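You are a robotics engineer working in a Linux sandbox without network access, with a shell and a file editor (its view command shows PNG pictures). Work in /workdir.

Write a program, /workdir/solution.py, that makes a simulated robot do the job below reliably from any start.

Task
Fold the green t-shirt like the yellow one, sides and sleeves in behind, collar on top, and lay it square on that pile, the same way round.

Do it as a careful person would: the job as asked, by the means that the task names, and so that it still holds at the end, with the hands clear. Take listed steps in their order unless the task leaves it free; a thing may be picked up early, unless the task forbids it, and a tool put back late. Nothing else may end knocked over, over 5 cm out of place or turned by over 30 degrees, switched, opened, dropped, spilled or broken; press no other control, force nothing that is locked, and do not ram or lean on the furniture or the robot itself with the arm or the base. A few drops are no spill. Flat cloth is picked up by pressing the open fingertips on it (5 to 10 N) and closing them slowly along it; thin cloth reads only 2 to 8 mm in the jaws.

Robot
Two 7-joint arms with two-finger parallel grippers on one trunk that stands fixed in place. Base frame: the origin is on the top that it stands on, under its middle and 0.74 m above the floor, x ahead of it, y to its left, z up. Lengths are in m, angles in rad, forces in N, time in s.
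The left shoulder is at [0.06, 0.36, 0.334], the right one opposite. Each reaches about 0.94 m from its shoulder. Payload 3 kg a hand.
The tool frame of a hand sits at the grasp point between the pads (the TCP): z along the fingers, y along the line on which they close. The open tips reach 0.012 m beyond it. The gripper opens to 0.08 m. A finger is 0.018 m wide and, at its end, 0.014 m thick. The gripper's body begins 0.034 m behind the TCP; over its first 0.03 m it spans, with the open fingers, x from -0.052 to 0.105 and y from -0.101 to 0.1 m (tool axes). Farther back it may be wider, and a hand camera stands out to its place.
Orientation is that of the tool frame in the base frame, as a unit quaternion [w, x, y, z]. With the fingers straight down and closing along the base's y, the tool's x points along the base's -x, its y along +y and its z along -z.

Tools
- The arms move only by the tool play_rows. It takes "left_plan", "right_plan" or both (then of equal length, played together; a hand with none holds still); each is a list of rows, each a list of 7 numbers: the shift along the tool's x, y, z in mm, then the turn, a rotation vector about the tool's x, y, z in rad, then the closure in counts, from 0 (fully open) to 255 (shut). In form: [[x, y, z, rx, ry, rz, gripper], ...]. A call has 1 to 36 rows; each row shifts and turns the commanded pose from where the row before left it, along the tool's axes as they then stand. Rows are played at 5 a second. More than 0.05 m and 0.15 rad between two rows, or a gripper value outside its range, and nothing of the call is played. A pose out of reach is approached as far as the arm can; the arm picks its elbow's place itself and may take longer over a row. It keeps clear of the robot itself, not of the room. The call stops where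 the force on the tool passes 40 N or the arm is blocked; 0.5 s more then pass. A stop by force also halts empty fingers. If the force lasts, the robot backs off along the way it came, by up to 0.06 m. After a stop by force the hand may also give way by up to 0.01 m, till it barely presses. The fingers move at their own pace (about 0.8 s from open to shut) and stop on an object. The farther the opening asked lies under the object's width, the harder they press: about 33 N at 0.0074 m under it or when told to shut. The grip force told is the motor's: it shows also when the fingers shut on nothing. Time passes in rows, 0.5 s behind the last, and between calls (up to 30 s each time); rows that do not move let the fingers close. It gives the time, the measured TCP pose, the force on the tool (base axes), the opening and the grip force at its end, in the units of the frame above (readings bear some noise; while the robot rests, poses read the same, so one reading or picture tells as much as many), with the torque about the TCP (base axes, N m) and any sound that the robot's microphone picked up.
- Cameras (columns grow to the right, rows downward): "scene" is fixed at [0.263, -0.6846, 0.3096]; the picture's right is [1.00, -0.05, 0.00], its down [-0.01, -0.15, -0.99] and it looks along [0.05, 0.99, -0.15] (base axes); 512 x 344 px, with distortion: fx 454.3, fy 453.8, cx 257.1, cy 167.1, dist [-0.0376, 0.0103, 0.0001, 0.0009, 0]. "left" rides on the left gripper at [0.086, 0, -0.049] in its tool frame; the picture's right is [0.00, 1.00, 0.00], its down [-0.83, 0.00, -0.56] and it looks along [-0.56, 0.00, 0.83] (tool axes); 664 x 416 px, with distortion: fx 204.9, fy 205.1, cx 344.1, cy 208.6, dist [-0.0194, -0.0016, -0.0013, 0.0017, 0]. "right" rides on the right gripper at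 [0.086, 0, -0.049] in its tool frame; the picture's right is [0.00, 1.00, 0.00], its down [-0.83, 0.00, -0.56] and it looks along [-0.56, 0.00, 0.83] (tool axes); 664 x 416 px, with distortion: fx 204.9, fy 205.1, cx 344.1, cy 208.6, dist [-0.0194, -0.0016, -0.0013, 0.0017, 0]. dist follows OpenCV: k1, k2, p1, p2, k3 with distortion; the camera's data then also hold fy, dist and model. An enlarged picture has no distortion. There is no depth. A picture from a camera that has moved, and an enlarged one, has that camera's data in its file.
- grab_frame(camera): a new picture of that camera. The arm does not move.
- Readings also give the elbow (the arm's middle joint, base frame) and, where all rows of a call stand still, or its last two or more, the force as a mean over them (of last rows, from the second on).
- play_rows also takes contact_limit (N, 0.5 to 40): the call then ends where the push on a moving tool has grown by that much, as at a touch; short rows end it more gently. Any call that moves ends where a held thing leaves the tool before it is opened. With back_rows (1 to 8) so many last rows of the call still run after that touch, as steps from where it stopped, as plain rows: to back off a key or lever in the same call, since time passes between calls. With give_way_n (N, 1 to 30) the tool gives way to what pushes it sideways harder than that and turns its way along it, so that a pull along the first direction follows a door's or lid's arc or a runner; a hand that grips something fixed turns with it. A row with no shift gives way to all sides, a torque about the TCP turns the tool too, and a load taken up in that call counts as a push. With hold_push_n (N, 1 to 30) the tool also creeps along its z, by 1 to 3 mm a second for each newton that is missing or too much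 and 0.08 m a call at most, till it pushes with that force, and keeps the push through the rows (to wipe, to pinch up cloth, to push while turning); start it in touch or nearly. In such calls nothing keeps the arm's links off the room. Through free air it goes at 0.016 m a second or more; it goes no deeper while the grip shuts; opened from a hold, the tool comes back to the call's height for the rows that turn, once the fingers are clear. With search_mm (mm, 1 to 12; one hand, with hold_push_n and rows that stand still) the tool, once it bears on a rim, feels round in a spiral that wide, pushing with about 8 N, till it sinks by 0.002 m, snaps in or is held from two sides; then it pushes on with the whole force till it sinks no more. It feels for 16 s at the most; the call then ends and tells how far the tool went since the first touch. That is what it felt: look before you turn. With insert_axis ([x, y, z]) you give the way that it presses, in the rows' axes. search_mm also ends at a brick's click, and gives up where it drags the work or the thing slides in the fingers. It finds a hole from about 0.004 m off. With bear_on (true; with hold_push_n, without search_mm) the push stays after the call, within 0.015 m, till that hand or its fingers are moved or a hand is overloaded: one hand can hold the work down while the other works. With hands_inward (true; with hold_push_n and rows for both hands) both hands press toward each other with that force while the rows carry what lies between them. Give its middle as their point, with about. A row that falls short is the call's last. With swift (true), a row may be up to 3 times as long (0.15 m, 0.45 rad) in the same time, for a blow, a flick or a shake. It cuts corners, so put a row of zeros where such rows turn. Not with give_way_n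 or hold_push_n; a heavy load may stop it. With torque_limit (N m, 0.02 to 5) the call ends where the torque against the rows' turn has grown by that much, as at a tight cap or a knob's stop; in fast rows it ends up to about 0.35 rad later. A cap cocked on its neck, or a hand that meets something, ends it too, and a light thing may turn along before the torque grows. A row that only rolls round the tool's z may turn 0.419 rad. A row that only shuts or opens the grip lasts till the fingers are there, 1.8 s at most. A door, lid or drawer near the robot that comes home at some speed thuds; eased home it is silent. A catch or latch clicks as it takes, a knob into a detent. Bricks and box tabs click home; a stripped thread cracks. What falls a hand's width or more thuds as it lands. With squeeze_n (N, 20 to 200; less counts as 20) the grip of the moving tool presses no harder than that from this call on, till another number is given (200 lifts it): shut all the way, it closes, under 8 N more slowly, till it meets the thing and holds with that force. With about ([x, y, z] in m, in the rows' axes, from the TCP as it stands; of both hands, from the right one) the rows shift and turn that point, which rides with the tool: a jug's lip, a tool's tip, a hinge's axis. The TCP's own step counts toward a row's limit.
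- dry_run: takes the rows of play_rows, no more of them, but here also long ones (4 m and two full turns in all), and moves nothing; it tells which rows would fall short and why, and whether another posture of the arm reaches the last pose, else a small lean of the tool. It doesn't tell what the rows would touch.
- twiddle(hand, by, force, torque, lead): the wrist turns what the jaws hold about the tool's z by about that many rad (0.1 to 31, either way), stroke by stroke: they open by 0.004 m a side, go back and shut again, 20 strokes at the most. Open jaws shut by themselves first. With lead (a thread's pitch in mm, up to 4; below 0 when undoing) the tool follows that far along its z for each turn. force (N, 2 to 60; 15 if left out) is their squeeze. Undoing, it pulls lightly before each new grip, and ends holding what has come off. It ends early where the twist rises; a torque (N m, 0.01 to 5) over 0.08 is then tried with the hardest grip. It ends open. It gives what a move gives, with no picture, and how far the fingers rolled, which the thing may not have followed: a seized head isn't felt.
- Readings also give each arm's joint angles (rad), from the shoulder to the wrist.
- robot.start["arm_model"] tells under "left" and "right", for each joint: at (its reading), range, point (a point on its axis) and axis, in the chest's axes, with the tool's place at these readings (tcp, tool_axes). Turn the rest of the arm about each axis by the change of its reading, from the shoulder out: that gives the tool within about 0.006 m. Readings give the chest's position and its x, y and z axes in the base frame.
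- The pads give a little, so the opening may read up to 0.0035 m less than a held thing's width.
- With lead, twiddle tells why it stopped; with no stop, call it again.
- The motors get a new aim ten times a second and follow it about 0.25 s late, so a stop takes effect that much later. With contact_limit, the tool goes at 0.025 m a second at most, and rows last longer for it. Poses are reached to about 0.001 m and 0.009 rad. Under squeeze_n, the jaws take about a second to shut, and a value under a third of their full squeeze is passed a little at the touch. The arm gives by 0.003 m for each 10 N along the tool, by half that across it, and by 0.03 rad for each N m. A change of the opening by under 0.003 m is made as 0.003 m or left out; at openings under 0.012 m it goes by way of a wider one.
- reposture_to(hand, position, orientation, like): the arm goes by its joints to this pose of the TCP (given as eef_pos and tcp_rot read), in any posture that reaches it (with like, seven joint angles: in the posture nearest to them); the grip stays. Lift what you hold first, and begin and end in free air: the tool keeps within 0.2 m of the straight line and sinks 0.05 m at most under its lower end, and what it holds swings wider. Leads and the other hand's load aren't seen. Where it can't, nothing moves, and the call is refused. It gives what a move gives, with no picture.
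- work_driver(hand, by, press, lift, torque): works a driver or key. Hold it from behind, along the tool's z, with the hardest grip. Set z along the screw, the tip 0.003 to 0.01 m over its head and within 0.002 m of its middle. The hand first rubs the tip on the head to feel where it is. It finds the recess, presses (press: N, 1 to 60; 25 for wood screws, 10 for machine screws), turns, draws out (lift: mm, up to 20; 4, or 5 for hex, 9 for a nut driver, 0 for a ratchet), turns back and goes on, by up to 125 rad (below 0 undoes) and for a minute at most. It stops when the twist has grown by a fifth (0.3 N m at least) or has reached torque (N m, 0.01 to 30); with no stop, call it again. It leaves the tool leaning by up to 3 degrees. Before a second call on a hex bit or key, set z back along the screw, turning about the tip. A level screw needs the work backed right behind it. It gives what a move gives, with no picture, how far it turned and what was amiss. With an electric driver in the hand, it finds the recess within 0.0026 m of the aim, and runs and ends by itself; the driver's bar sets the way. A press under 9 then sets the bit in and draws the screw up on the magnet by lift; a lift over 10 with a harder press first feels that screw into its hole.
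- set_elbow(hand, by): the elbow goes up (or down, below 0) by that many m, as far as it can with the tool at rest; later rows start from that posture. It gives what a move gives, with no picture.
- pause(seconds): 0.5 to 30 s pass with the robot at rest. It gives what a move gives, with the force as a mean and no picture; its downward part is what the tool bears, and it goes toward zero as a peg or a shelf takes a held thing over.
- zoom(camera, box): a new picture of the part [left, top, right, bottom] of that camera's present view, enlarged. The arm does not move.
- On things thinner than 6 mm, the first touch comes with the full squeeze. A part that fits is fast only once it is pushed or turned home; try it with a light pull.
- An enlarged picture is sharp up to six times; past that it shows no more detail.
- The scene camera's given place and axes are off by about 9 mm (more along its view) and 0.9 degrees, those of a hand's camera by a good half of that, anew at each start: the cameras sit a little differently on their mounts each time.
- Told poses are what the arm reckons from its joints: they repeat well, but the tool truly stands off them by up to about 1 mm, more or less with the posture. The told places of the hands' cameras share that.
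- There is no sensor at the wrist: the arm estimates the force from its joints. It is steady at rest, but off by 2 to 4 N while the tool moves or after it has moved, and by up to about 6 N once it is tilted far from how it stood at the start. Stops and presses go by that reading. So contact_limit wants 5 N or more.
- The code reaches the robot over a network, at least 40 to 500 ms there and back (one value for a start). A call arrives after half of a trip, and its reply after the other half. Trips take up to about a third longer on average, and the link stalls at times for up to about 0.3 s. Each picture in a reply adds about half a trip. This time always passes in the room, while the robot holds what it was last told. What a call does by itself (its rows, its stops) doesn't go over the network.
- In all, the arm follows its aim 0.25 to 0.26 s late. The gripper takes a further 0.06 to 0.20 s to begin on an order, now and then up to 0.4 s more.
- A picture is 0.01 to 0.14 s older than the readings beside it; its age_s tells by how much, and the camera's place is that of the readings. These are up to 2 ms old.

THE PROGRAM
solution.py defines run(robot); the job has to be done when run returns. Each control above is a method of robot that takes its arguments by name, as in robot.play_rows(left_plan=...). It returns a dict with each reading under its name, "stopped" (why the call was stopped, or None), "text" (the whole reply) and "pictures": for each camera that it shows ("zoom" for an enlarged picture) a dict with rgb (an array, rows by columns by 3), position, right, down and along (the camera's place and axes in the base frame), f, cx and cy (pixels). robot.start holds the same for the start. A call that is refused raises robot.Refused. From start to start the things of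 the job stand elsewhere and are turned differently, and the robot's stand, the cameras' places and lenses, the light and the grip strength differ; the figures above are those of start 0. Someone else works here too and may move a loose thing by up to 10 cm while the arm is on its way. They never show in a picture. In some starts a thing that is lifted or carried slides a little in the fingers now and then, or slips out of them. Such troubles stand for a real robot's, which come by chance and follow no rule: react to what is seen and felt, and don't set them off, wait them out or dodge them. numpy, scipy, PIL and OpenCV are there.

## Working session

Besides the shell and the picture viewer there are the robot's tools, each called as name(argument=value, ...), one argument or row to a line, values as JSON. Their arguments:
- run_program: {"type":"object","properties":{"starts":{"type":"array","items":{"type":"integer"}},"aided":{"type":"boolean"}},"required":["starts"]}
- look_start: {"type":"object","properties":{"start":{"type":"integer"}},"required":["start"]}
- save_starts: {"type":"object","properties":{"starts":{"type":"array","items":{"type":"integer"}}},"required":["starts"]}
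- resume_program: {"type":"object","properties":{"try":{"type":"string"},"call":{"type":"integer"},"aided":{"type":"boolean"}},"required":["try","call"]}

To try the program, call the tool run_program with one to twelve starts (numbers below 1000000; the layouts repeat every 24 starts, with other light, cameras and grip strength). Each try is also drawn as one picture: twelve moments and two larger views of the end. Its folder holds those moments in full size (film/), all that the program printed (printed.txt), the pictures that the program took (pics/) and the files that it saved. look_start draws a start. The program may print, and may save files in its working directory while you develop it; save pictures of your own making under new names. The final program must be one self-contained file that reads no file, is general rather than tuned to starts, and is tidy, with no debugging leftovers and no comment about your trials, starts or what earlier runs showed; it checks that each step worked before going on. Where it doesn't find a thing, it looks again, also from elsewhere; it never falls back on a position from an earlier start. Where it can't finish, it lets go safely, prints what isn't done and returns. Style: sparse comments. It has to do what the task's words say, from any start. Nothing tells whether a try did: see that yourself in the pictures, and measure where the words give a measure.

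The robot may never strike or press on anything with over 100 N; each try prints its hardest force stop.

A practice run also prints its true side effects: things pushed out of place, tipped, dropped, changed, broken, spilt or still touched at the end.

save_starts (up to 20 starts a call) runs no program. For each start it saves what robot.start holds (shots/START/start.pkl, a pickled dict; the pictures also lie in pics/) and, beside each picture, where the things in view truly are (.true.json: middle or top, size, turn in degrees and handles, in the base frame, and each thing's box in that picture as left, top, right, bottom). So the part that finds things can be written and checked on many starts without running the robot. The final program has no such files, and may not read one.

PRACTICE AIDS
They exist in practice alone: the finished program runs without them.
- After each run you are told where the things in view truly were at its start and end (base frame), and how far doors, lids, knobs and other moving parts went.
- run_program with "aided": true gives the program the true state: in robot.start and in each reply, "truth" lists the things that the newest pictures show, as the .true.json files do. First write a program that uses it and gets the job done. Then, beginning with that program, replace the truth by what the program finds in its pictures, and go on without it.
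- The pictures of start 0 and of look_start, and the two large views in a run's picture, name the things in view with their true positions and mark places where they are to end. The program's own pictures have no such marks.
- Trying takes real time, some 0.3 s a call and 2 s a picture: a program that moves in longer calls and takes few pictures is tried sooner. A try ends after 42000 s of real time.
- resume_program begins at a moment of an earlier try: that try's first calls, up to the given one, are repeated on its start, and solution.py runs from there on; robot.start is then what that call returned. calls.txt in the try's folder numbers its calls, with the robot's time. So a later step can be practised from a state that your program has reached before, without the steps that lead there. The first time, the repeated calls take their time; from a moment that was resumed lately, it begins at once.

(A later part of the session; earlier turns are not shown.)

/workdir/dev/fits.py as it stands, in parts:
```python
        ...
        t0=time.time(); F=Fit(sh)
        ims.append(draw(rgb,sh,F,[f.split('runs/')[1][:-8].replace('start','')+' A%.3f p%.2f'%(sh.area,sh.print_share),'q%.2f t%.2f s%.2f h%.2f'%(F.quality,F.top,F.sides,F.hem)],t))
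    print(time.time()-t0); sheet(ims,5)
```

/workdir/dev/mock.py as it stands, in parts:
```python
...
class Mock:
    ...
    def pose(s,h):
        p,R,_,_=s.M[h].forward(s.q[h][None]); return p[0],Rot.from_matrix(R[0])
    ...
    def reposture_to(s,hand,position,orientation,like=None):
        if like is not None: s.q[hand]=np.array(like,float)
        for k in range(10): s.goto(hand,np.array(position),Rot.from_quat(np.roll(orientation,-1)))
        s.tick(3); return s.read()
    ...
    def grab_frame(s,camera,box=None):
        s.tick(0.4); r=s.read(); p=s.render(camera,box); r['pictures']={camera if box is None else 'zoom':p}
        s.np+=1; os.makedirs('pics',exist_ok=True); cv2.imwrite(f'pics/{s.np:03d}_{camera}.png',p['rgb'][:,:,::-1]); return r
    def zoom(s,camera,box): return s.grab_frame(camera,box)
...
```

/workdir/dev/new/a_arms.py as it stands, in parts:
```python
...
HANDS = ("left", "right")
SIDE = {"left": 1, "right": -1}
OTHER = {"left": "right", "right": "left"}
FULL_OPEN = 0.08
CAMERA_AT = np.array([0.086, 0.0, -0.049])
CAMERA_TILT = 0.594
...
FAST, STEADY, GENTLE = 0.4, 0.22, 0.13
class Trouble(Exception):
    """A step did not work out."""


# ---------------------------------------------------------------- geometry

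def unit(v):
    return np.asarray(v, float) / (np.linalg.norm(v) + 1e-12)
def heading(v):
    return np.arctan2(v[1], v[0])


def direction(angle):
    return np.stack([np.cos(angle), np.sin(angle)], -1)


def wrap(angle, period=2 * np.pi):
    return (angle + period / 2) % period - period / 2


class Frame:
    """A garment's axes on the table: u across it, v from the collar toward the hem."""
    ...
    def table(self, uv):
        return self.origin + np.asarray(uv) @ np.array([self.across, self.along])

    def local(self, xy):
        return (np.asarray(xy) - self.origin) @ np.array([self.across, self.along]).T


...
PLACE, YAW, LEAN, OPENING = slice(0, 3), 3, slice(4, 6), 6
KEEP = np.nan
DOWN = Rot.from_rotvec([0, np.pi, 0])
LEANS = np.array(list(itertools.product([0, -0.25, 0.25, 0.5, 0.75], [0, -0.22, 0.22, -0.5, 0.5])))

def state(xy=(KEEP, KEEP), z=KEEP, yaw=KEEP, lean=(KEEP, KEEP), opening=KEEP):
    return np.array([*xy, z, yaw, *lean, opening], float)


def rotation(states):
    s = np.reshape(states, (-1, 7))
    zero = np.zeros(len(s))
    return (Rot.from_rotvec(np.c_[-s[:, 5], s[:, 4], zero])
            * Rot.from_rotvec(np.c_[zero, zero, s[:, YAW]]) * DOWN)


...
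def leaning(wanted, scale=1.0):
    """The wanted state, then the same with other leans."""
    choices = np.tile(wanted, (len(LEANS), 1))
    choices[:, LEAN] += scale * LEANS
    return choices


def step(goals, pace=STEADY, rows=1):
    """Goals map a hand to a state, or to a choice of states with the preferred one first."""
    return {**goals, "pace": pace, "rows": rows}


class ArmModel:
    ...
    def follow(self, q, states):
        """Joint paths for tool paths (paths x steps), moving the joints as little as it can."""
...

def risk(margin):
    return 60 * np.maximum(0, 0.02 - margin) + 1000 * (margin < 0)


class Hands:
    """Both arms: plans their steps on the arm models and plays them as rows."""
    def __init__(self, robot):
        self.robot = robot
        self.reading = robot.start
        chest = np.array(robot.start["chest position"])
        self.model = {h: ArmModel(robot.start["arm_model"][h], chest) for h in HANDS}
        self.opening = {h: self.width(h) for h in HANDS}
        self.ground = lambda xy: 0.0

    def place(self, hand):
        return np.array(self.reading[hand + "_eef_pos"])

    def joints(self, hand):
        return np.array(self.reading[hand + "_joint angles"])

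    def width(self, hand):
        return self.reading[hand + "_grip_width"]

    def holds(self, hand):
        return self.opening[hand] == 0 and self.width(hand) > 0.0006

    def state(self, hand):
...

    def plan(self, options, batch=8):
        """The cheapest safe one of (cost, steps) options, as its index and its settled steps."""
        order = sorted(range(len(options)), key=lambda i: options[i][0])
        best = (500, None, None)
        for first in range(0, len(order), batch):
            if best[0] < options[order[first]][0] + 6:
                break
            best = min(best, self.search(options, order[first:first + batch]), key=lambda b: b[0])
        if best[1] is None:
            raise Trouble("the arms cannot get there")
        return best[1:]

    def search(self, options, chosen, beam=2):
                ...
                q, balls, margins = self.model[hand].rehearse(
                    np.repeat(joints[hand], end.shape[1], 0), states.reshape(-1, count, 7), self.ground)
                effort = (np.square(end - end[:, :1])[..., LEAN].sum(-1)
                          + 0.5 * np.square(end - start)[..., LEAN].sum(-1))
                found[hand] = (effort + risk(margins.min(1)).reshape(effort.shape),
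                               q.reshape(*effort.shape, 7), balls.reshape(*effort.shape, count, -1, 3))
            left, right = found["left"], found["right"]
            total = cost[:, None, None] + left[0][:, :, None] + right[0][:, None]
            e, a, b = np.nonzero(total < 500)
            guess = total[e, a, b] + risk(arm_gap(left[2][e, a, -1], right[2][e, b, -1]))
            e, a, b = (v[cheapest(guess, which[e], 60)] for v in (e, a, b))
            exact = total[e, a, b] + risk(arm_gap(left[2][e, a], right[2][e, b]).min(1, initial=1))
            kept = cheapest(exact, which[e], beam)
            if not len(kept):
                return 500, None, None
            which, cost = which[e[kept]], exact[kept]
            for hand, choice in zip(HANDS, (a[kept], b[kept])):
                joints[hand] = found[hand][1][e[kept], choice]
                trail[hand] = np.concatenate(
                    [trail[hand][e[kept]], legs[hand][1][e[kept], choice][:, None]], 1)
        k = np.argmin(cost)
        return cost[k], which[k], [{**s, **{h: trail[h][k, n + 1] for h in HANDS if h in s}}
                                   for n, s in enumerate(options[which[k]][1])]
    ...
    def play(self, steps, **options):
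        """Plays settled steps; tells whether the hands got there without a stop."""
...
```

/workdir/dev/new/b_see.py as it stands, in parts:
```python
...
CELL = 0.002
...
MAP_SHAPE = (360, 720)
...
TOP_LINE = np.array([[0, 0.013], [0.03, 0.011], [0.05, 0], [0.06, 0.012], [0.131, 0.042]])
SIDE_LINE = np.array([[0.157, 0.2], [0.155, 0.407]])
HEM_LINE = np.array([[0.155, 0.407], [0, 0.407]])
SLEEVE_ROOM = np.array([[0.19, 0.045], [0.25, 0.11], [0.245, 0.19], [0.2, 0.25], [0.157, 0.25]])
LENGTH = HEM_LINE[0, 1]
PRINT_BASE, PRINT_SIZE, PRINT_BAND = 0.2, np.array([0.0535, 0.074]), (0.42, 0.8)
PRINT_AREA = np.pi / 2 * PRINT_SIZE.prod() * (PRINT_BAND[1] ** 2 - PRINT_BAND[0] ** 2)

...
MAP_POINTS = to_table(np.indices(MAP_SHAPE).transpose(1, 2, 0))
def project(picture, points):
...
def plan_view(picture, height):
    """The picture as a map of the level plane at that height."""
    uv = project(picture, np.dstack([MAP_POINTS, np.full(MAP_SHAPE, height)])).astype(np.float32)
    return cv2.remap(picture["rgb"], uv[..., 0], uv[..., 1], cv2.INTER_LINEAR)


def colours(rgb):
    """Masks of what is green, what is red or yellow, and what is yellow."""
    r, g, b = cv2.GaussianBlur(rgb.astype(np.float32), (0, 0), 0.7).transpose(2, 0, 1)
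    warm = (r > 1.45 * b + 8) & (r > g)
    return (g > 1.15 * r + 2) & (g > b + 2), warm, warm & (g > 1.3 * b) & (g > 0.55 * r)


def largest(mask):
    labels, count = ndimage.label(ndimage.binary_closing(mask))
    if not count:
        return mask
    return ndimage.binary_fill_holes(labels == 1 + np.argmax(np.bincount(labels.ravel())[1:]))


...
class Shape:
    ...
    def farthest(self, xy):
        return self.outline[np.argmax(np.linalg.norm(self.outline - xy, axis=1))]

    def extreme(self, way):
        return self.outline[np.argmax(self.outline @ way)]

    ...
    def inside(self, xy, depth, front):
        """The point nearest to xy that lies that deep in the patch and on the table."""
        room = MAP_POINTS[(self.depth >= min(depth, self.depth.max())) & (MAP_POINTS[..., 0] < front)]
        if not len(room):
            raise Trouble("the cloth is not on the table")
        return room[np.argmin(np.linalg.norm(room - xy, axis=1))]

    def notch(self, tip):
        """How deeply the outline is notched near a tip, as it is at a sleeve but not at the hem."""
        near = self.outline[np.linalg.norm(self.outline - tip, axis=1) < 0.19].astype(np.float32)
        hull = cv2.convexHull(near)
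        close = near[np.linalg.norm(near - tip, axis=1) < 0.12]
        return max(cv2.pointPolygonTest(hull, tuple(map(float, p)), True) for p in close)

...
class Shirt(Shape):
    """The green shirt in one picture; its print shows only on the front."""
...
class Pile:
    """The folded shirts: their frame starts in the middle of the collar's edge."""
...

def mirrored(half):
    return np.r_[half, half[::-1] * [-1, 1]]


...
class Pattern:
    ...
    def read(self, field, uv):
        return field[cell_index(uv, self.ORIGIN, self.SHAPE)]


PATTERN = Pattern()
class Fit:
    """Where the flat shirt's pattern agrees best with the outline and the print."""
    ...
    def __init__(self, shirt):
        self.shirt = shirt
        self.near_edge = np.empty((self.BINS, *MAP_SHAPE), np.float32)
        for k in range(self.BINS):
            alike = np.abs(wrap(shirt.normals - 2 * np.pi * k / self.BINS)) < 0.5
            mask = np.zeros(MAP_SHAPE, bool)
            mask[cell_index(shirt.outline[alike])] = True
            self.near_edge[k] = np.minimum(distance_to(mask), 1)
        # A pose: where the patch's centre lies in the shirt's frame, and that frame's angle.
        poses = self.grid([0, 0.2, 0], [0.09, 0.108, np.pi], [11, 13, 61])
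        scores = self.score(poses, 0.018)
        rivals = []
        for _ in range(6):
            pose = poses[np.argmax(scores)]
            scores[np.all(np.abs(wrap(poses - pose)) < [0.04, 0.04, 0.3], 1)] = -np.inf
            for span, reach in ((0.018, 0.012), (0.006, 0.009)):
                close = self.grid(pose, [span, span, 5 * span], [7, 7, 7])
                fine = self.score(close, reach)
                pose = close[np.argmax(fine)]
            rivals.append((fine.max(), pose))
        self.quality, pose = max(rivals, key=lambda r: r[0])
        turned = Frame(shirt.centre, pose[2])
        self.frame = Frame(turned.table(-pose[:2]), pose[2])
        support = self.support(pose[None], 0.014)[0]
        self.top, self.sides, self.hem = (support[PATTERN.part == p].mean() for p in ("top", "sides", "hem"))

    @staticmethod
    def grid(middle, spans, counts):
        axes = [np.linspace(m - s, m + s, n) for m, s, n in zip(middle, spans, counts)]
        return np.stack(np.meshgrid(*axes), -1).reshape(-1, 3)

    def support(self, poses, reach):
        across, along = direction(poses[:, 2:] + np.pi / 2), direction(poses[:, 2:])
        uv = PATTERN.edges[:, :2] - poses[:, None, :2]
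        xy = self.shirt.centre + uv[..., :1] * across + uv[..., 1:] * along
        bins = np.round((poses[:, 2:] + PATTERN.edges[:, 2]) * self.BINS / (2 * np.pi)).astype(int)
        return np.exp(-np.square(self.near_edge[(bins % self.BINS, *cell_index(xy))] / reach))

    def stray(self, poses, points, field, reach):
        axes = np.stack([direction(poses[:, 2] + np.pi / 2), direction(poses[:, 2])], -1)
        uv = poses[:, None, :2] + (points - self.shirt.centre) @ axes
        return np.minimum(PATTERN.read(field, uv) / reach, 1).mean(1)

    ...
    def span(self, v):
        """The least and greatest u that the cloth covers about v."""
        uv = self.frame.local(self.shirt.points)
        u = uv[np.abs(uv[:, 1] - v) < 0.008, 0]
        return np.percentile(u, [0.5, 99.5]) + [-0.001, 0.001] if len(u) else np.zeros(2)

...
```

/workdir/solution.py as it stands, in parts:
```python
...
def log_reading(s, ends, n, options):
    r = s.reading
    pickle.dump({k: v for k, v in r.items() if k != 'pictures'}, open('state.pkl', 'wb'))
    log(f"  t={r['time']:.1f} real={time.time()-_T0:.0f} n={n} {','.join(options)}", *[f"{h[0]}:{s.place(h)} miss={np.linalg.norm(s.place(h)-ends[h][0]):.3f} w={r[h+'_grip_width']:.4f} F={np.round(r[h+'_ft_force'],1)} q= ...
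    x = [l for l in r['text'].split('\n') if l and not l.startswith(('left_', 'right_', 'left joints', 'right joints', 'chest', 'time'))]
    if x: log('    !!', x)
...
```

View /workdir/tmp/a.png

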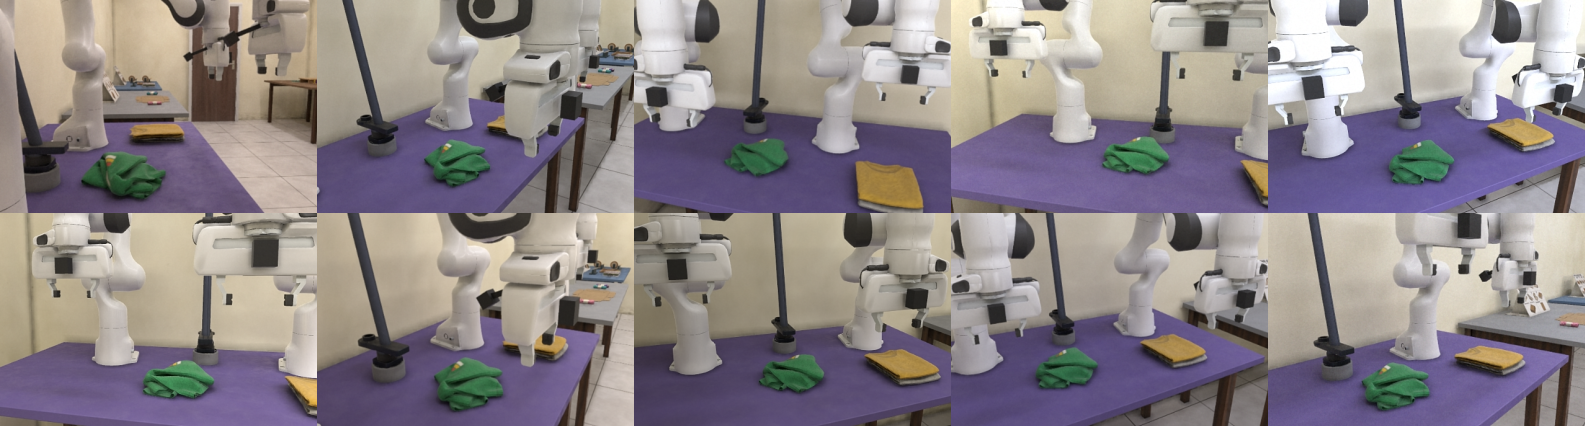

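```bash
cd /workdir/dev/new && python3 - <<'E'
s=open('b_see.py').read()
s=s.replace("(r > 1.45 * b + 8) & (r > g)","(r > 1.4 * b + 6) & (r > 0.9 * g)")
s=s.replace("warm & (g > 1.3 * b) & (g > 0.55 * r)","warm & (g > 1.25 * b) & (g > 0.55 * r)")
s=s.replace("[0.155, 0.407]","[0.155, 0.415]").replace("[0, 0.407]","[0, 0.415]")
s=s.replace("PRINT_AREA = ","PRINT_MIDDLE = 0.17\nPRINT_AREA = ")
s=s.replace('''        support = self.support(pose[None], 0.014)[0]
        self.top, self.sides, self.hem = (support[PATTERN.part == p].mean() for p in ("top", "sides", "hem"))
''','''        support = self.support(pose[None], 0.014)[0]
        self.top, self.sides, self.hem = (support[PATTERN.part == p].mean() for p in ("top", "sides", "hem"))
        self.collar = self.align_to_collar() if shirt.print_share > 0.7 else 0

    def align_to_collar(self):
        """Runs the frame from the collar through the print; tells how well the collar shows."""
        middle = self.shirt.print.mean(0)
        turns, lengths = np.meshgrid(np.linspace(-0.35, 0.35, 71), PRINT_MIDDLE + np.linspace(-0.024, 0.016, 21))
        angles = self.frame.angle + turns.ravel()
        origins = middle - lengths.reshape(-1, 1) * direction(angles)
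        offsets = self.shirt.centre - origins
        poses = np.c_[(offsets * direction(angles + np.pi / 2)).sum(1), (offsets * direction(angles)).sum(1), angles]
        collar = (PATTERN.part == "top") & (np.abs(PATTERN.edges[:, 0]) < 0.08)
        support = self.support(poses, 0.006)[:, collar].mean(1)
        best = np.argmax(support)
        if support[best] > 0.4:
            self.frame = Frame(origins[best], angles[best])
        return support[best]
''')
s=s.replace("def mirrored(half):",'''def front_edge(rgb):
    """The x at which the table ends: the first straight change of colour right across the map."""
    seen = rgb.any(-1)
    change = np.abs(cv2.Sobel(cv2.GaussianBlur(rgb.astype(np.float32), (0, 0), 1), -1, 0, 1)).sum(-1)
    rows = [i for i in range(MAP_SHAPE[0] - 6) if MAP_POINTS[i, 0, 0] > 0.4 and seen[i + 6].sum() > 100]
    strength = [np.median(change[i, seen[i + 6]]) for i in rows]
    return MAP_POINTS[rows[np.argmax(strength)] if max(strength) > 40 else rows[-1], 0, 0]


def mirrored(half):''')
open('b_see.py','w').write(s)
s=open('a_arms.py').read()
s=s.replace('''def risk(margin):''','''def cheapest(costs, groups, count):
    """Indices of the few cheapest safe entries of each group."""
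    order = np.argsort(costs)[:np.sum(costs < UNSAFE)]
    return np.array([i for g in np.unique(groups) for i in order[groups[order] == g][:count]], int)


def risk(margin):''').replace("1000 * (margin < 0)","UNSAFE * (margin < 0)").replace("(500, None, None)","(UNSAFE, None, None)").replace("return 500, None, None","return UNSAFE, None, None").replace("total < 500","total < UNSAFE")
s=s.replace("KEEP = np.nan\n","KEEP = np.nan\nUNSAFE = 1000\n")
open('a_arms.py','w').write(s)
E
cat > c_job.py <<'E'


# ---------------------------------------------------------------- moves

LOOK_X, LOOK_HEIGHT = 0.35, 0.55
HUB_X = 0.42
PRESS = 7.5
PINCH_LEANS = (0, 0.12, -0.12, 0.25, -0.25, 0.42, -0.38)
OUTWARD = np.array([1.0, 0.0])

# Where to pinch, the direction in which the jaws close, and how far that direction may be off.
Grip = namedtuple("Grip", "xy closing slack")


def overhead(xy, height, yaw=0.0):
    """The state in which the hand's camera looks straight down on xy."""
    wanted = state((0, 0), 0, yaw, CAMERA_TILT * direction(yaw), FULL_OPEN)
    wanted[PLACE] = np.r_[xy, height] - rotation(wanted).apply(CAMERA_AT)[0]
    return wanted


def parked(hand):
    return state((0.46, 0.52 * SIDE[hand]), 0.33, -0.4 * SIDE[hand], (0.25, 0))


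def yaws_for(hand, grip, turn):
    """Costs and yaws that suit a grip which is then turned by that much."""
    middle = -1.45 * SIDE[hand] - turn / 2
    for off in sorted({0, grip.slack, -grip.slack}):
        yaw = middle + wrap(grip.closing + off - np.pi / 2 - middle, np.pi)
        for choice in (yaw, yaw - np.copysign(np.pi, yaw - middle)):
            if abs(choice - middle) + abs(turn) / 2 < 3.1:
                yield 3 * abs(off) + max(0, abs(choice - middle) - 1.7), choice


def approach(grips, yaws, opening, height, others=()):
    """Three steps that bring the open fingertips just over their grips."""
    def touching(hand, z):
        axis = direction(yaws[hand])
        return np.array([state(grips[hand].xy + axis * np.tan(lean) * (height - 0.004), z, yaws[hand],
                               lean * axis, opening) for lean in PINCH_LEANS])

    def waiting(hand):
        x, y = grips[hand].xy
        return leaning(state((max(x, 0.33), y + 0.1 * SIDE[hand]), 0.24, yaws[hand], (0, 0), opening))

    return [step({**{h: waiting(h) for h in grips}, **{h: parked(h) for h in others}}, FAST),
            step({h: touching(h, height + 0.05) for h in grips}, FAST),
            step({h: touching(h, height) for h in grips})]


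class Bar:
    """Both hands as the ends of a rigid bar; at turn 0 it lies along y, the left hand at +y."""

    def __init__(self, places, yaws):
        left, right = (places[h][:2] for h in HANDS)
        self.centre, self.half = (left + right) / 2, np.linalg.norm(left - right) / 2
        self.turn = wrap(heading(left - right) - np.pi / 2)
        self.yaws = {h: yaws[h] - self.turn for h in HANDS}

    def at(self, centre, z, turn=0.0, lean=(0, 0), pace=STEADY, half=None, play=1.0):
        reach = (half or self.half) * direction(turn + np.pi / 2)
        return step({h: leaning(state(centre + SIDE[h] * reach, z, self.yaws[h] + turn, lean), play)
                     for h in HANDS}, pace)

    def lift(self, hub, z, turn=0.0, pace=STEADY):
        """Up from the table and round to hang over the hub."""
        return [self.at(0.75 * self.centre + 0.25 * hub, 0.12, self.turn, pace=pace),
                self.at(hub + [0.02, 0], 0.75 * z, 0.6 * self.turn + 0.4 * turn, pace=pace),
                self.at(hub, z, turn)]

    def lay(self, end, low, way, length, room, half=None):
        """Down a slope as long as the cloth, so that it is drawn flat behind the hands."""
        start = end - room * way
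        lean = 0.3 * OUTWARD
        return [self.at(start, length + 0.015, lean=lean), step({}, rows=2),
                self.at(start, min(room, length), lean=lean),
                self.at(end - 0.5 * room * way, 0.5 * room + 0.3 * low, lean=lean, pace=0.2),
                self.at(end - 0.04 * way, low + 0.02, lean=lean, pace=0.18, half=half, play=0.8),
                self.at(end, low, lean=lean, pace=GENTLE, half=half, play=0.8)]


# ---------------------------------------------------------------- the job

TIME_LIMIT = 600
# Half the width of the folded strip at the shoulders and at the hem, and where it is folded across.
SHOULDER_V, SHOULDER_HALF, HEM_HALF, CROSS_V = 0.045, 0.078, 0.088, 0.222
STATIONS = np.arange(0.08, 0.37, 0.04)


class Job:
    def __init__(self, robot):
        self.robot = robot
        self.hands = Hands(robot)
        self.pile = None
        self.camera_error = np.zeros(2)
        self.front = None
        self.sides_folded = 0
        self.ends_held = []
        self.misses = 0

    @property
    def middle(self):
        """The y about which there is room to work beside the pile."""
        return min(0.0, self.pile.centre[1] - self.pile.width / 2 - 0.3)

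    @property
    def hub(self):
        return np.array([HUB_X, self.middle])

    # ---- moving

    def go(self, steps):
        """Plays settled steps and checks that nothing was met or lost."""
        holding = [h for h in HANDS if self.hands.holds(h)]
        arrived = self.hands.play(steps)
        if any(self.hands.opening[h] == 0 and not self.hands.holds(h) for h in holding):
            raise Trouble("the cloth slipped out of the fingers")
        if not arrived:
            raise Trouble("a move was cut short")

    def move(self, *options):
        self.go(self.hands.plan(options)[1])

    def go_to(self, goals):
        """Takes empty hands to their goals, up and out of each other's way."""
        def rising(hand, share, out):
            now, goal = self.hands.state(hand), goals[hand]
            xy = now[:2] + share * (goal[:2] - now[:2]) + [0, out * SIDE[hand]]
            return leaning(state((max(xy[0], 0.36), xy[1]), max(now[2], 0.2), now[YAW] + share * (goal[YAW] - now[YAW]),
                                 (0, 0), goal[OPENING]))

        options = [(0, [step(goals, FAST), step({})])]
        options += [(1, [step({h: rising(h, share, out) for h in goals}, FAST), step(goals, FAST)])
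                    for share in (0, 0.4) for out in (0.05, 0.2)]
        try:
            self.go([s for s in self.hands.plan(options)[1] if len(s) > 2])
        except Trouble:
            if any(self.hands.holds(h) for h in HANDS):
                raise
            for hand in sorted(goals, key=lambda h: -abs(goals[h][1])):
                self.hands.straighten(hand, goals[hand])
        for hand, goal in goals.items():
            if self.hands.twist(hand) > 0.5:
                self.hands.straighten(hand, goal)

    def pinch(self, hands, height):
        """Presses the open fingertips on the cloth and closes them slowly along it."""
        arms = self.hands
        for attempt in range(4):
            arms.play([step({h: state() for h in hands}, rows=7 if height > 0.024 and not attempt else 4)],
                      hold_push_n=PRESS)
            if all(arms.reading[h + "_ft_force"][2] > 0.55 * PRESS for h in hands):
                break
        for _ in range(3):
            arms.opening.update({h: arms.width(h) for h in hands})
            rows = int(np.ceil((max(arms.width(h) for h in hands) - 0.016) / 0.006))
            slowly = [step({h: state(opening=0.014) for h in hands}, rows=rows)] if rows > 0 else []
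            arms.play(slowly + [step({h: state(opening=0) for h in hands})], hold_push_n=PRESS)
            if not arms.reading["stopped"]:
                break
        self.misses = 0 if all(arms.holds(h) for h in hands) else self.misses + 1
        if self.misses:
            raise Trouble("a pinch caught no cloth")

    def let_go(self, hands=HANDS, away=(0.015, 0), opening=0.022):
        self.hands.play([step({h: state(opening=opening) for h in hands}),
                         step({h: state(self.hands.place(h)[:2] + away, self.hands.place(h)[2] + 0.05)
                               for h in hands}, GENTLE)])

    def put_down(self):
        """Lowers whatever is still held onto the table and lets go of it."""
        arms = self.hands
        holding = [h for h in HANDS if arms.holds(h)]
        if any(arms.place(h)[2] > 0.12 for h in holding):
            shift = self.hub - [0.04, 0] - np.mean([arms.place(h)[:2] for h in holding], 0)
            goals = {h: leaning(state(arms.place(h)[:2] + shift, 0.08, lean=(0, 0))) for h in holding}
            aside = {h: parked(h) for h in HANDS if h not in holding}
            try:
                arms.play(arms.plan([(0, [step(aside), step(goals)])])[1])
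            except Trouble:
                pass
        low = [h for h in HANDS if h in holding or arms.place(h)[2] < 0.12]
        if low:
            self.let_go(low, opening=0.03)

    def held_bar(self):
        return Bar({h: self.hands.place(h) for h in HANDS}, {h: self.hands.state(h)[YAW] for h in HANDS})

    def pick_up(self, pairs, routes, opening=0.04, height=0.02, spare=0.0):
        """Pinches one of the (cost, left grip, right grip) pairs; gives the bar and its route."""
        options, bars = [], []
        for cost, *pair in pairs:
            grips = dict(zip(HANDS, pair))
            turn = -wrap(heading(pair[0].xy - pair[1].xy) - np.pi / 2)
            if abs(turn) > 2.3:
                continue
            for (a, left), (b, right) in itertools.product(*(yaws_for(h, grips[h], turn) for h in HANDS)):
                yaws = {"left": left, "right": right}
                bar = Bar({h: grips[h].xy for h in HANDS}, yaws)
                bar.half += spare
                for extra, steps in routes(bar):
                    options.append((cost + a + b + extra, approach(grips, yaws, opening, height) + steps))
                    bars.append(bar)
        index, steps = self.hands.plan(options)
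        self.go(steps[:3])
        self.pinch(HANDS, height)
        return bars[index], steps[3:]

    # ---- looking

    def picture(self, hand, xy, height=LOOK_HEIGHT, yaw=0.0, wide=False):
        goals = {hand: overhead(xy, height, yaw)}
        if not self.hands.holds(OTHER[hand]):
            goals[OTHER[hand]] = parked(OTHER[hand])
        self.go_to(goals)
        if wide:
            picture = self.robot.grab_frame(camera=hand)["pictures"][hand]
        else:
            lens = self.robot.start["pictures"][hand]
            box = np.array([lens["cx"], lens["cy"]] * 2) + lens["f"] * np.array([-0.75, -0.53, 0.75, 0.41])
            picture = self.robot.zoom(camera=hand, box=[int(b) for b in box])["pictures"]["zoom"]
        error = self.camera_error if hand == "left" else np.zeros(2)
        return {**picture, "position": np.array(picture["position"]) - np.r_[error, 0]}

    def search(self, find, height, hand="left"):
        """Looks all over the table until that thing is found; gives it and the picture."""
        for y in (0, 0.3, -0.25):
            picture = self.picture(hand, (LOOK_X, y * SIDE[hand]), wide=True)
            try:
                return find(plan_view(picture, height)), picture
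            except Trouble as trouble:
                missing = trouble
        raise missing

    def look(self, hand="left"):
        try:
            shirt = Shirt(plan_view(self.picture(hand, (LOOK_X, self.middle)), 0.005), self.pile)
            if np.abs(shirt.outline[:, 1] - self.middle).max() < 0.39:
                return shirt
        except Trouble:
            pass
        shirt = self.search(lambda rgb: Shirt(rgb, self.pile), 0.005, hand)[0]
        return Shirt(plan_view(self.picture(hand, (LOOK_X, shirt.centre[1])), 0.005), self.pile)

    def see_pile(self, xy, height, yaw=0.0):
        picture = self.picture("left", xy, LOOK_HEIGHT + height, yaw)
        return Pile(plan_view(picture, height), height)

    def find_pile(self):
        """Finds the pile, and from several views of it, its height and the camera's error."""
        self.camera_error = np.zeros(2)
        guess = 0.04
        far, wide = self.search(lambda rgb: Pile(rgb, guess), guess)
        near, turned = (self.see_pile(far.centre, guess, yaw) for yaw in (0, -np.pi / 2))
        slant = near.centre - wide["position"][:2]
        rise = (far.centre - near.centre) @ slant / max(slant @ slant, 0.04) * (LOOK_HEIGHT - guess)
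        error = np.linalg.solve([[1, -1], [1, 1]], near.centre - turned.centre)
        if abs(rise) > 0.04 or np.linalg.norm(error) > 0.025:
            raise Trouble("the pile did not stay where it was")
        self.camera_error = error
        self.front = front_edge(plan_view(wide, 0)) - error[0]
        near.height += rise
        near.centre -= error
        near.frame.origin -= error
        self.pile, self.hands.ground = near, near.ground

    def front_faces_robot(self, bar, guess):
        """Whether the shirt that hangs from the bar has its print toward the robot."""
        picture = self.robot.grab_frame(camera="scene")["pictures"]["scene"]
        s, z = np.meshgrid(np.arange(-0.16, 0.16, CELL), np.arange(0.06, 0.38, CELL))
        plane = np.dstack([bar.centre + s[..., None] * direction(bar.turn + np.pi / 2), z])
        uv = project(picture, plane).astype(np.float32)
        green, warm, _ = colours(cv2.remap(picture["rgb"], uv[..., 0], uv[..., 1], cv2.INTER_LINEAR))
        cloth = largest(green)
        from_behind = (picture["position"][:2] - bar.centre) @ direction(bar.turn) < 0
        if np.sum(warm & cloth) * CELL ** 2 > 0.25 * PRINT_AREA:
            return from_behind
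        return not from_behind if cloth.mean() > 0.6 else guess

    # ---- opening the shirt out

    def tip_grip(self, shirt, tip, depth=0.035):
        inward = shirt.inward(tip)
        xy = shirt.inside(tip + (depth + 0.008 * self.misses) * inward, 0.014, self.front - 0.03)
        return Grip(xy, heading(inward), 0.7)

    def trail(self, hands, grip, opening, height):
        """Hangs the shirt from one grip and trails it along the table; the hand keeps hold."""
        options, takers = [], []
        for hand in hands:
            side = SIDE[hand]
            for cost, yaw in yaws_for(hand, grip, 0):
                def at(y, z, pace):
                    return step({hand: leaning(state((0.38, self.middle + side * y), z, -0.5 * side, (0, 0)))}, pace)

                up = state(0.8 * grip.xy + 0.2 * self.hub, 0.15, yaw, (0, 0))
                options.append((cost, approach({hand: grip}, {hand: yaw}, opening, height, [OTHER[hand]]) + [
                    step({hand: leaning(up)}), at(-0.12, 0.5, 0.3), at(-0.23, 0.51, STEADY), step({}, rows=2),
                    at(0.02, 0.26, 0.28), at(0.26, 0.05, 0.28)]))
                takers.append(hand)
        index, steps = self.hands.plan(options)
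        self.go(steps[:3])
        self.pinch([takers[index]], height)
        self.go(steps[3:])
        return takers[index]

    def draw_out(self, shirt):
        """Takes the farthest tip, time and again, until a sleeve and the opposite hem corner are held."""
        print("drawing the shirt out by its tips")
        tip = shirt.farthest(shirt.centre)
        hand = self.trail(HANDS, self.tip_grip(shirt, tip), 0.06, 0.045)
        held_notch = shirt.notch(tip)
        for enough in (0.44, 0.425, 0.39, 0):
            shirt = self.look(OTHER[hand])
            held = self.hands.place(hand)[:2]
            tip = shirt.farthest(held)
            grip = self.tip_grip(shirt, tip)
            if np.linalg.norm(tip - held) > enough:
                break
            self.let_go([hand], opening=0.04)
            hand = self.trail([OTHER[hand]], grip, 0.045, 0.03)
            held_notch = shirt.notch(tip)
        free = OTHER[hand]
        options = [(cost, approach({free: grip}, {free: yaw}, 0.045, 0.03)) for cost, yaw in yaws_for(free, grip, 0)]
        self.move(*options)
        self.pinch([free], 0.03)
        return {hand: held_notch, free: shirt.notch(tip)}

    def open_diagonally(self, notches):
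        """Lays the held diagonal out; gives the shirt and the direction from its collar to its hem."""
        bar = self.held_bar()
        bar.half -= 0.006
        end = np.array([self.front - 0.055, self.middle])
        steps = self.hands.plan([(20 * (0.29 - room), bar.lift(self.hub, 0.36) + bar.lay(end, 0.035, OUTWARD, 0.31, room))
                                 for room in (0.29, 0.26, 0.23, 0.19)])[1]
        self.go(steps[:3])
        self.shake()
        self.go(steps[3:])
        self.let_go(opening=0.04)
        shirt = self.look()
        fit = Fit(shirt)
        if fit.quality > 0.5:
            return shirt, fit.frame.angle
        sleeve = max(HANDS, key=lambda h: notches[h] + shirt.notch(shirt.extreme([0.3, SIDE[h]])))
        return shirt, -0.63 * SIDE[sleeve]

    def shake(self):
        now = {h: self.hands.place(h) for h in HANDS}
        self.go([step({h: state(p[:2] + [dx, 0], p[2] + dz) for h, p in now.items()}, 0.6)
                 for dx, dz in ((0.04, 0.03), (-0.04, -0.01), (0.04, 0.03), (-0.04, -0.01), (0, 0))])

    def hang_open(self, grips, height, z, widest):
        """Hangs the shirt from two grips and draws them apart until the cloth is taut."""
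        sight = heading(np.array(self.robot.start["pictures"]["scene"]["position"][:2]) - self.hub)
        turn = np.clip(0.4 * wrap(sight, np.pi), -0.5, 0.5)
        bar, steps = self.pick_up([(0, *grips), (0, *grips[::-1])],
                                  lambda bar: [(0.5 * abs(bar.turn), bar.lift(self.hub, z, turn))], height=height)
        self.go(steps)
        apart = min(0.07, widest - bar.half) * direction(turn + np.pi / 2)
        if widest > bar.half + 0.004:
            self.hands.play([step({h: state(self.hands.place(h)[:2] + SIDE[h] * apart) for h in HANDS})],
                            contact_limit=5)
        held = self.held_bar()
        held.half -= 0.006
        return held, bar

    def lay_inward(self, bar, length):
        self.move(*[(40 * out + 15 * low, bar.lay(np.array([self.front + 0.01 - length + out, self.middle]), low, -OUTWARD,
                                                  length, length + 0.01, min(bar.half, 0.14)))
                    for out in (0, 0.02, 0.045, 0.08) for low in (0.035, 0.06, 0.1)])
        self.let_go(away=(0.01, 0))

    def hold_top(self, shirt, angle):
        """Hangs the shirt by its sleeves or shoulders, and lays it with the hem away from the robot."""
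        print("hanging the shirt by its top")
        frame = Frame([0, 0], angle)
        grips = [self.tip_grip(shirt, shirt.extreme(frame.table([side, -0.9]))) for side in (1, -1)]
        if np.linalg.norm(grips[0].xy - grips[1].xy) < 0.16:
            raise Trouble("the top of the shirt is not spread")
        bar = self.hang_open(grips, 0.028, 0.42, 0.22)[0]
        self.ends_held.append("top")
        self.lay_inward(bar, 0.36)

    def hold_hem(self, shirt, angle):
        """Hangs the shirt by its hem and lays it face up."""
        print("hanging the shirt by its hem")
        frame = Frame([0, 0], angle)
        corners = [shirt.extreme(frame.table([side, 1])) - frame.table([0.021 * side, 0.035]) for side in (1, -1)]
        grips = [Grip(shirt.inside(xy, 0.016 + 0.004 * self.misses, self.front - 0.025), angle, 0.6) for xy in corners]
        if np.linalg.norm(grips[0].xy - grips[1].xy) < 0.16:
            raise Trouble("the hem of the shirt is not spread")
        bar, before = self.hang_open(grips, 0.022, 0.44, 0.15)
        self.ends_held.append("hem")
        guess = (shirt.print_share > 0.25) == (frame.along @ direction(before.turn) > 0)
        if self.front_faces_robot(bar, guess):
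            end = np.array([self.front - 0.022, self.middle])
            self.move(*[(30 * (0.375 - room), bar.lay(end, 0.024, OUTWARD, 0.385, room))
                        for room in (0.375, 0.36, 0.345, 0.325, 0.3)])
            self.let_go()
        else:
            self.lay_inward(bar, 0.38)

    def open_out(self, shirt, fit):
        """One more step toward a flat shirt: hanging it by one end lets the other fall open."""
        self.sides_folded = 0
        last = self.ends_held[-1] if self.ends_held else None
        merits = {self.hold_hem: fit.hem + 0.5 * fit.sides + 0.3 * (last == "top"),
                  self.hold_top: fit.top + 0.25 + 0.3 * (last == "hem")}
        if shirt.area > 0.07 and len(self.ends_held) < 6:
            for hold in sorted(merits, key=merits.get, reverse=True):
                if merits[hold] > 0.7:
                    try:
                        return hold(shirt, fit.frame.angle)
                    except OutOfReach as trouble:
                        if any(self.hands.holds(h) for h in HANDS):
                            raise
                        print(trouble)
        self.ends_held = []
        self.hold_top(*self.open_diagonally(self.draw_out(shirt)))

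    # ---- folding

    def lies_straight(self, fit):
        """Whether the shirt lies face up, its collar and its full length showing, folded as it should be."""
        if fit.collar < 0.45 or min(fit.ends(u)[1] for u in (-0.04, 0, 0.04)) < LENGTH - 0.045:
            return False
        spans = np.array([fit.span(v) for v in STATIONS]) * [-1, 1]
        opened = spans.min(0) > 0.115
        folded = (spans[:5].min(0) > 0.055) & (spans.max(0) < 0.125) & (np.ptp(spans, axis=0) < 0.05)
        return opened.sum() == 2 - self.sides_folded and folded.sum() >= self.sides_folded

    def line_grips(self, fit, shoulder_u, hem_u, way):
        """Left and right grips on a fold line, as seen in the direction of that way."""
        ends = fit.frame.table([[shoulder_u, SHOULDER_V], [hem_u, fit.ends(hem_u)[1] - 0.03]])
        line = np.linspace(*ends, 100)
        line = line[line[:, 0] < self.front - 0.014]
        closing = heading(ends[1] - ends[0]) + np.pi / 2
        if len(line) < 80:
            raise OutOfReach("the fold line is not on the table")
        return [Grip(xy, closing, 0) for xy in sorted(line[[0, -1]], key=lambda p: -p @ [-way[1], way[0]])]

    def fold_first_side(self, fit):
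        """Lifts the shirt along one fold line and lays it down over that side."""
        print("folding the first side behind")
        low, high = fit.span(0.34)
        hem_middle = (low + high) / 2 if high - low > 0.28 else 0
        pairs = [(0, *self.line_grips(fit, side * SHOULDER_HALF, hem_middle + side * HEM_HALF, side * fit.frame.across))
                 for side in (1, -1)]
        end = np.array([self.front - 0.04, self.middle])
        self.go(self.pick_up(pairs, lambda bar: [
            (30 * (0.3 - room), bar.lift(self.hub, 0.37) + bar.lay(end, 0.026, OUTWARD, 0.325, room))
            for room in (0.3, 0.275, 0.25)], spare=0.004)[1])
        self.let_go()
        self.sides_folded = 1

    def fold_second_side(self, fit):
        """Lifts the other fold line over the first and brings it back, so that its side falls under."""
        print("folding the second side behind")
        spans = np.array([fit.span(v) for v in STATIONS]) * [-1, 1]
        side = 1 if spans[:, 1].mean() < spans[:, 0].mean() else -1
        edge = np.polyval(np.polyfit(STATIONS, spans[:, max(side, 0)], 1), [SHOULDER_V, LENGTH - 0.03])
        way = side * fit.frame.across
        pair = self.line_grips(fit, side * (edge[0] - 3 * SHOULDER_HALF) / 2, side * (edge[1] - 2 * HEM_HALF), way)

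        def route(bar):
            def at(out, z, pace):
                return bar.at(bar.centre + out * direction(bar.turn), z, bar.turn, -0.1 * way, pace, play=0.6)

            return [(0, [at(0.06, 0.1, 0.15), at(0.16, 0.175, 0.15), step({}, rows=2),
                         at(0.095, 0.12, GENTLE), at(0.03, 0.045, GENTLE), at(0.008, 0.028, 0.1)])]

        self.go(self.pick_up([(0, *pair)], route, height=0.022, spare=0.003)[1])
        self.let_go(away=(0, 0))
        self.sides_folded = 2

    def fold_onto_pile(self, fit):
        """Lifts the strip across its middle and lays it on the pile, the collar's half on top."""
        print("folding the shirt across and onto the pile")
        low, high = fit.span(CROSS_V)
        pair = [Grip(fit.frame.table([u, CROSS_V]), fit.frame.angle, 0) for u in (high - 0.019, low + 0.019)]
        pile = self.pile
        way, turn = pile.frame.along, pile.frame.angle
        end = pile.frame.table([0, pile.length - 0.02])

        def route(bar):
            def at(back, up, lean, pace=GENTLE):
                return bar.at(end - back * way, pile.height + up, turn, lean * OUTWARD, pace)

            return [(20 * (0.18 - room), bar.lift(np.array([HUB_X - 0.02, self.middle + 0.06]), 0.32, pace=0.15) + [
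                at(0.05, 0.28, 0.3, STEADY), at(room, 0.26, 0.7, 0.15), step({}, rows=2),
                at(room - 0.005, 0.218, 0.7), at(0.085, 0.135, 0.5), at(0, 0.033, 0.35)]) for room in (0.18, 0.16)]

        self.go(self.pick_up([(0, *pair)], route, 0.05, 0.026, spare=0.002)[1])
        self.let_go(away=0.02 * way, opening=0.03)

    def faults(self):
        """What is wrong with the shirt as it lies on the pile."""
        pile = self.pile
        picture = self.picture("left", pile.centre, LOOK_HEIGHT + pile.height)
        shirt = Shirt(plan_view(picture, pile.height + 0.012))
        low, high = np.percentile(pile.frame.local(shirt.outline), [1, 99], axis=0)
        edges = np.r_[low - [-pile.width / 2, 0], high - [pile.width / 2, pile.length]]
        print("edges off the pile's by", np.round(edges, 3), "size", np.round(high - low, 3))
        return ["it is not square on the pile"] * bool(np.abs(edges).max() > 0.025)

    def advance(self):
        """Does the next step; tells whether the shirt is on the pile."""
        if self.pile is None:
            self.find_pile()
        if self.sides_folded == 2:
            self.pile = self.see_pile(self.pile.centre, self.pile.height)
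            self.hands.ground = self.pile.ground
        shirt = self.look()
        fit = Fit(shirt)
        if not self.lies_straight(fit):
            self.open_out(shirt, fit)
        elif self.sides_folded == 0:
            self.fold_first_side(fit)
        elif self.sides_folded == 1:
            self.fold_second_side(fit)
        else:
            self.fold_onto_pile(fit)
            return True
        return False


def run(robot):
    job = Job(robot)
    undone = ["the shirt is not folded and not on the pile"]
    setbacks = 0
    while job.hands.reading["time"] < TIME_LIMIT and setbacks < 12:
        try:
            if job.advance():
                undone = job.faults()
                break
        except (Trouble, robot.Refused) as trouble:
            print("setback:", trouble)
            setbacks += 1
            job.put_down()
    job.go_to({h: parked(h) for h in HANDS})
    print("not done: " + "; ".join(undone) if undone else "done: the shirt lies folded on the pile")
E
python3 - <<'E'
s=open('a_arms.py').read()
s=s.replace('''    """A step did not work out."""
''','''    """A step did not work out."""


class OutOfReach(Trouble):
    """A step cannot be begun from here."""
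''').replace('raise Trouble("the arms cannot get there")','raise OutOfReach("the arms cannot get there")')
s=s.replace('''    def plan(self, options''','''    def natural(self, hand, goal):
        """The joints at that state after a straight way from the starting posture."""
        model = self.model[hand]
        way = np.linspace(state(model.tcp[:2], model.tcp[2], 0, (0, 0), 0), goal, 10)
        return model.follow(model.zero[None], way[None])[0, -1]

    def twist(self, hand):
        return np.abs(self.joints(hand) - self.natural(hand, self.state(hand))).max()

    def straighten(self, hand, goal):
        self.reading = self.robot.reposture_to(
            hand=hand, position=goal[PLACE].tolist(), like=self.natural(hand, goal).tolist(),
            orientation=np.roll(rotation(goal).as_quat()[0], 1).tolist())

    def plan(self, options''')
open('a_arms.py','w').write(s)
s=open('c_job.py').read()
s=s.replace('raise Trouble("the top of','raise OutOfReach("the top of').replace('raise Trouble("the hem of','raise OutOfReach("the hem of')
open('c_job.py','w').write(s)
E
cat > z_dbg.py <<'E'


# ---- development only
import os, pickle, time, builtins
np.set_printoptions(precision=3, suppress=True, linewidth=250)
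try: START = int(os.getcwd().split('start')[-1].split('_')[0])
except ValueError: START = 0
_T0 = time.time(); _N = [0]
def log(*a): builtins.print(*a, file=open('log.txt', 'a'), flush=True)
def print(*a): builtins.print(*a); log('>>', *a)
class Spy:
    def __init__(s, robot):
        s._r = robot; s.start = dict(robot.start); s.Refused = robot.Refused
        if 'arm_model' not in s.start or 'scene' not in s.start.get('pictures', {}):
            d = pickle.load(open(f'/workdir/shots/{START % 24}/start.pkl', 'rb')); s.start['arm_model'] = d['arm_model']; s.start['pictures'] = d['pictures']
    def __getattr__(s, name):
        def call(**kw):
            r = getattr(s._r, name)(**kw)
            if name in ('zoom', 'grab_frame'):
                _N[0] += 1; tr = [t for t in r.get('truth') or [] if 'green' in t['name']]
                kind = 'top' if name == 'zoom' else 'scene' if kw['camera'] == 'scene' else 'wide'
                pickle.dump((next(iter(r['pictures'].values())), tr[0] if tr else None), open(f'p{_N[0]:02d}_{kind}.pkl', 'wb'))
                log('pic', _N[0], kind, tr and {k: tr[0].get(k) for k in ('own_corners', 'neck', 'lies_open')})
            else:
                hs = [h for h in HANDS if h + '_plan' in kw or kw.get('hand') == h]
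                log(f"  t={r['time']:.1f} real={time.time()-_T0:.0f}", name[:4], 'n=%d' % max([len(v) for k, v in kw.items() if k.endswith('plan')] + [0]), *[k[:4] for k in kw if k in ('hold_push_n', 'contact_limit')],
                    *[f"{h[0]}:{np.array(r[h+'_eef_pos'])} w={r[h+'_grip_width']:.4f} F={np.round(r[h+'_ft_force'],1)} q={np.round(r[h+'_joint angles'],1)}" for h in hs])
                x = [l for l in r['text'].split('\n') if l and not l.startswith(('left_', 'right_', 'left joints', 'right joints', 'chest', 'time')) and (r['stopped'] or not l.startswith('stops so far'))]
                if x: log('    !!', x)
            return r
        return call
_plan = Hands.plan
def plan(s, options, **kw):
    t = time.process_time(); s._best = []
    try: out = _plan(s, options, **kw)
    finally: log('  plan', len(options), 'options cpu %.1f' % (time.process_time() - t), 'best', ['%.1f' % b for b in s._best])
    log('    chose', out[0], 'base %.1f' % options[out[0]][0], 'leans', *[' '.join(h[0] + '%.1f,%.1f' % tuple(st[h][LEAN]) for h in HANDS if h in st) + ' |' for st in out[1]])
    return out
Hands.plan = plan
_search = Hands.search
def search(s, *a, **kw):
    out = _search(s, *a, **kw); s._best.append(out[0]); return out
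Hands.search = search
_fit = Fit.__init__
def fit_init(s, shirt):
    _fit(s, shirt); log('  fit A%.3f p%.2f q%.2f t%.2f s%.2f h%.2f c%.2f' % (shirt.area, shirt.print_share, s.quality, s.top, s.sides, s.hem, s.collar), s.frame.origin, '%.2f' % s.frame.angle, 'len %.3f' % s.ends(0)[1], 'spans', *(np.array([s.span(v) for v in STATIONS]).T * 1000).astype(int))
Fit.__init__ = fit_init
def _trace(cls, name, show):
    f = getattr(cls, name)
    def g(s, *a, **kw):
        out = f(s, *a, **kw); log('  ' + name, *show(s, a, out)); return out
    setattr(cls, name, g)
_trace(Job, 'find_pile', lambda s, a, o: (s.pile.centre, 'a %.3f h %.3f size %.3f %.3f' % (s.pile.frame.angle, s.pile.height, s.pile.length, s.pile.width), 'err', s.camera_error, 'front %.3f' % s.front))
_trace(Job, 'front_faces_robot', lambda s, a, o: (o, 'guess', a[1], 'half %.3f' % a[0].half))
_trace(Job, 'tip_grip', lambda s, a, o: (a[1], o.xy, 'notch %.3f' % a[0].notch(a[1])))
_trace(Job, 'draw_out', lambda s, a, o: (o,))
_trace(Job, 'open_diagonally', lambda s, a, o: ('%.2f' % o[1], ['%.3f' % o[0].notch(o[0].extreme([0.3, SIDE[h]])) for h in HANDS]))
_run = run
def run(robot):
    _run(Spy(robot))
TIME_LIMIT = 300
E
cat > /workdir/dev/build.sh <<'E'
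#!/bin/bash
cd /workdir/dev/new; cat a_arms.py b_see.py c_job.py "$@" > /workdir/solution.py
E
chmod +x /workdir/dev/build.sh; cd /workdir; sed -i "s/'q%.2f t%.2f s%.2f h%.2f'%(F.quality,F.top,F.sides,F.hem)/'q%.2f t%.2f s%.2f h%.2f c%.2f'%(F.quality,F.top,F.sides,F.hem,F.collar)/" dev/fits.py; python3 dev/fits.py '007_*/p0[578]_top.pkl' '007_*/p1*_top.pkl' '01[0125]*/p*_top.pkl'
```

```text
0.1740269660949707
```

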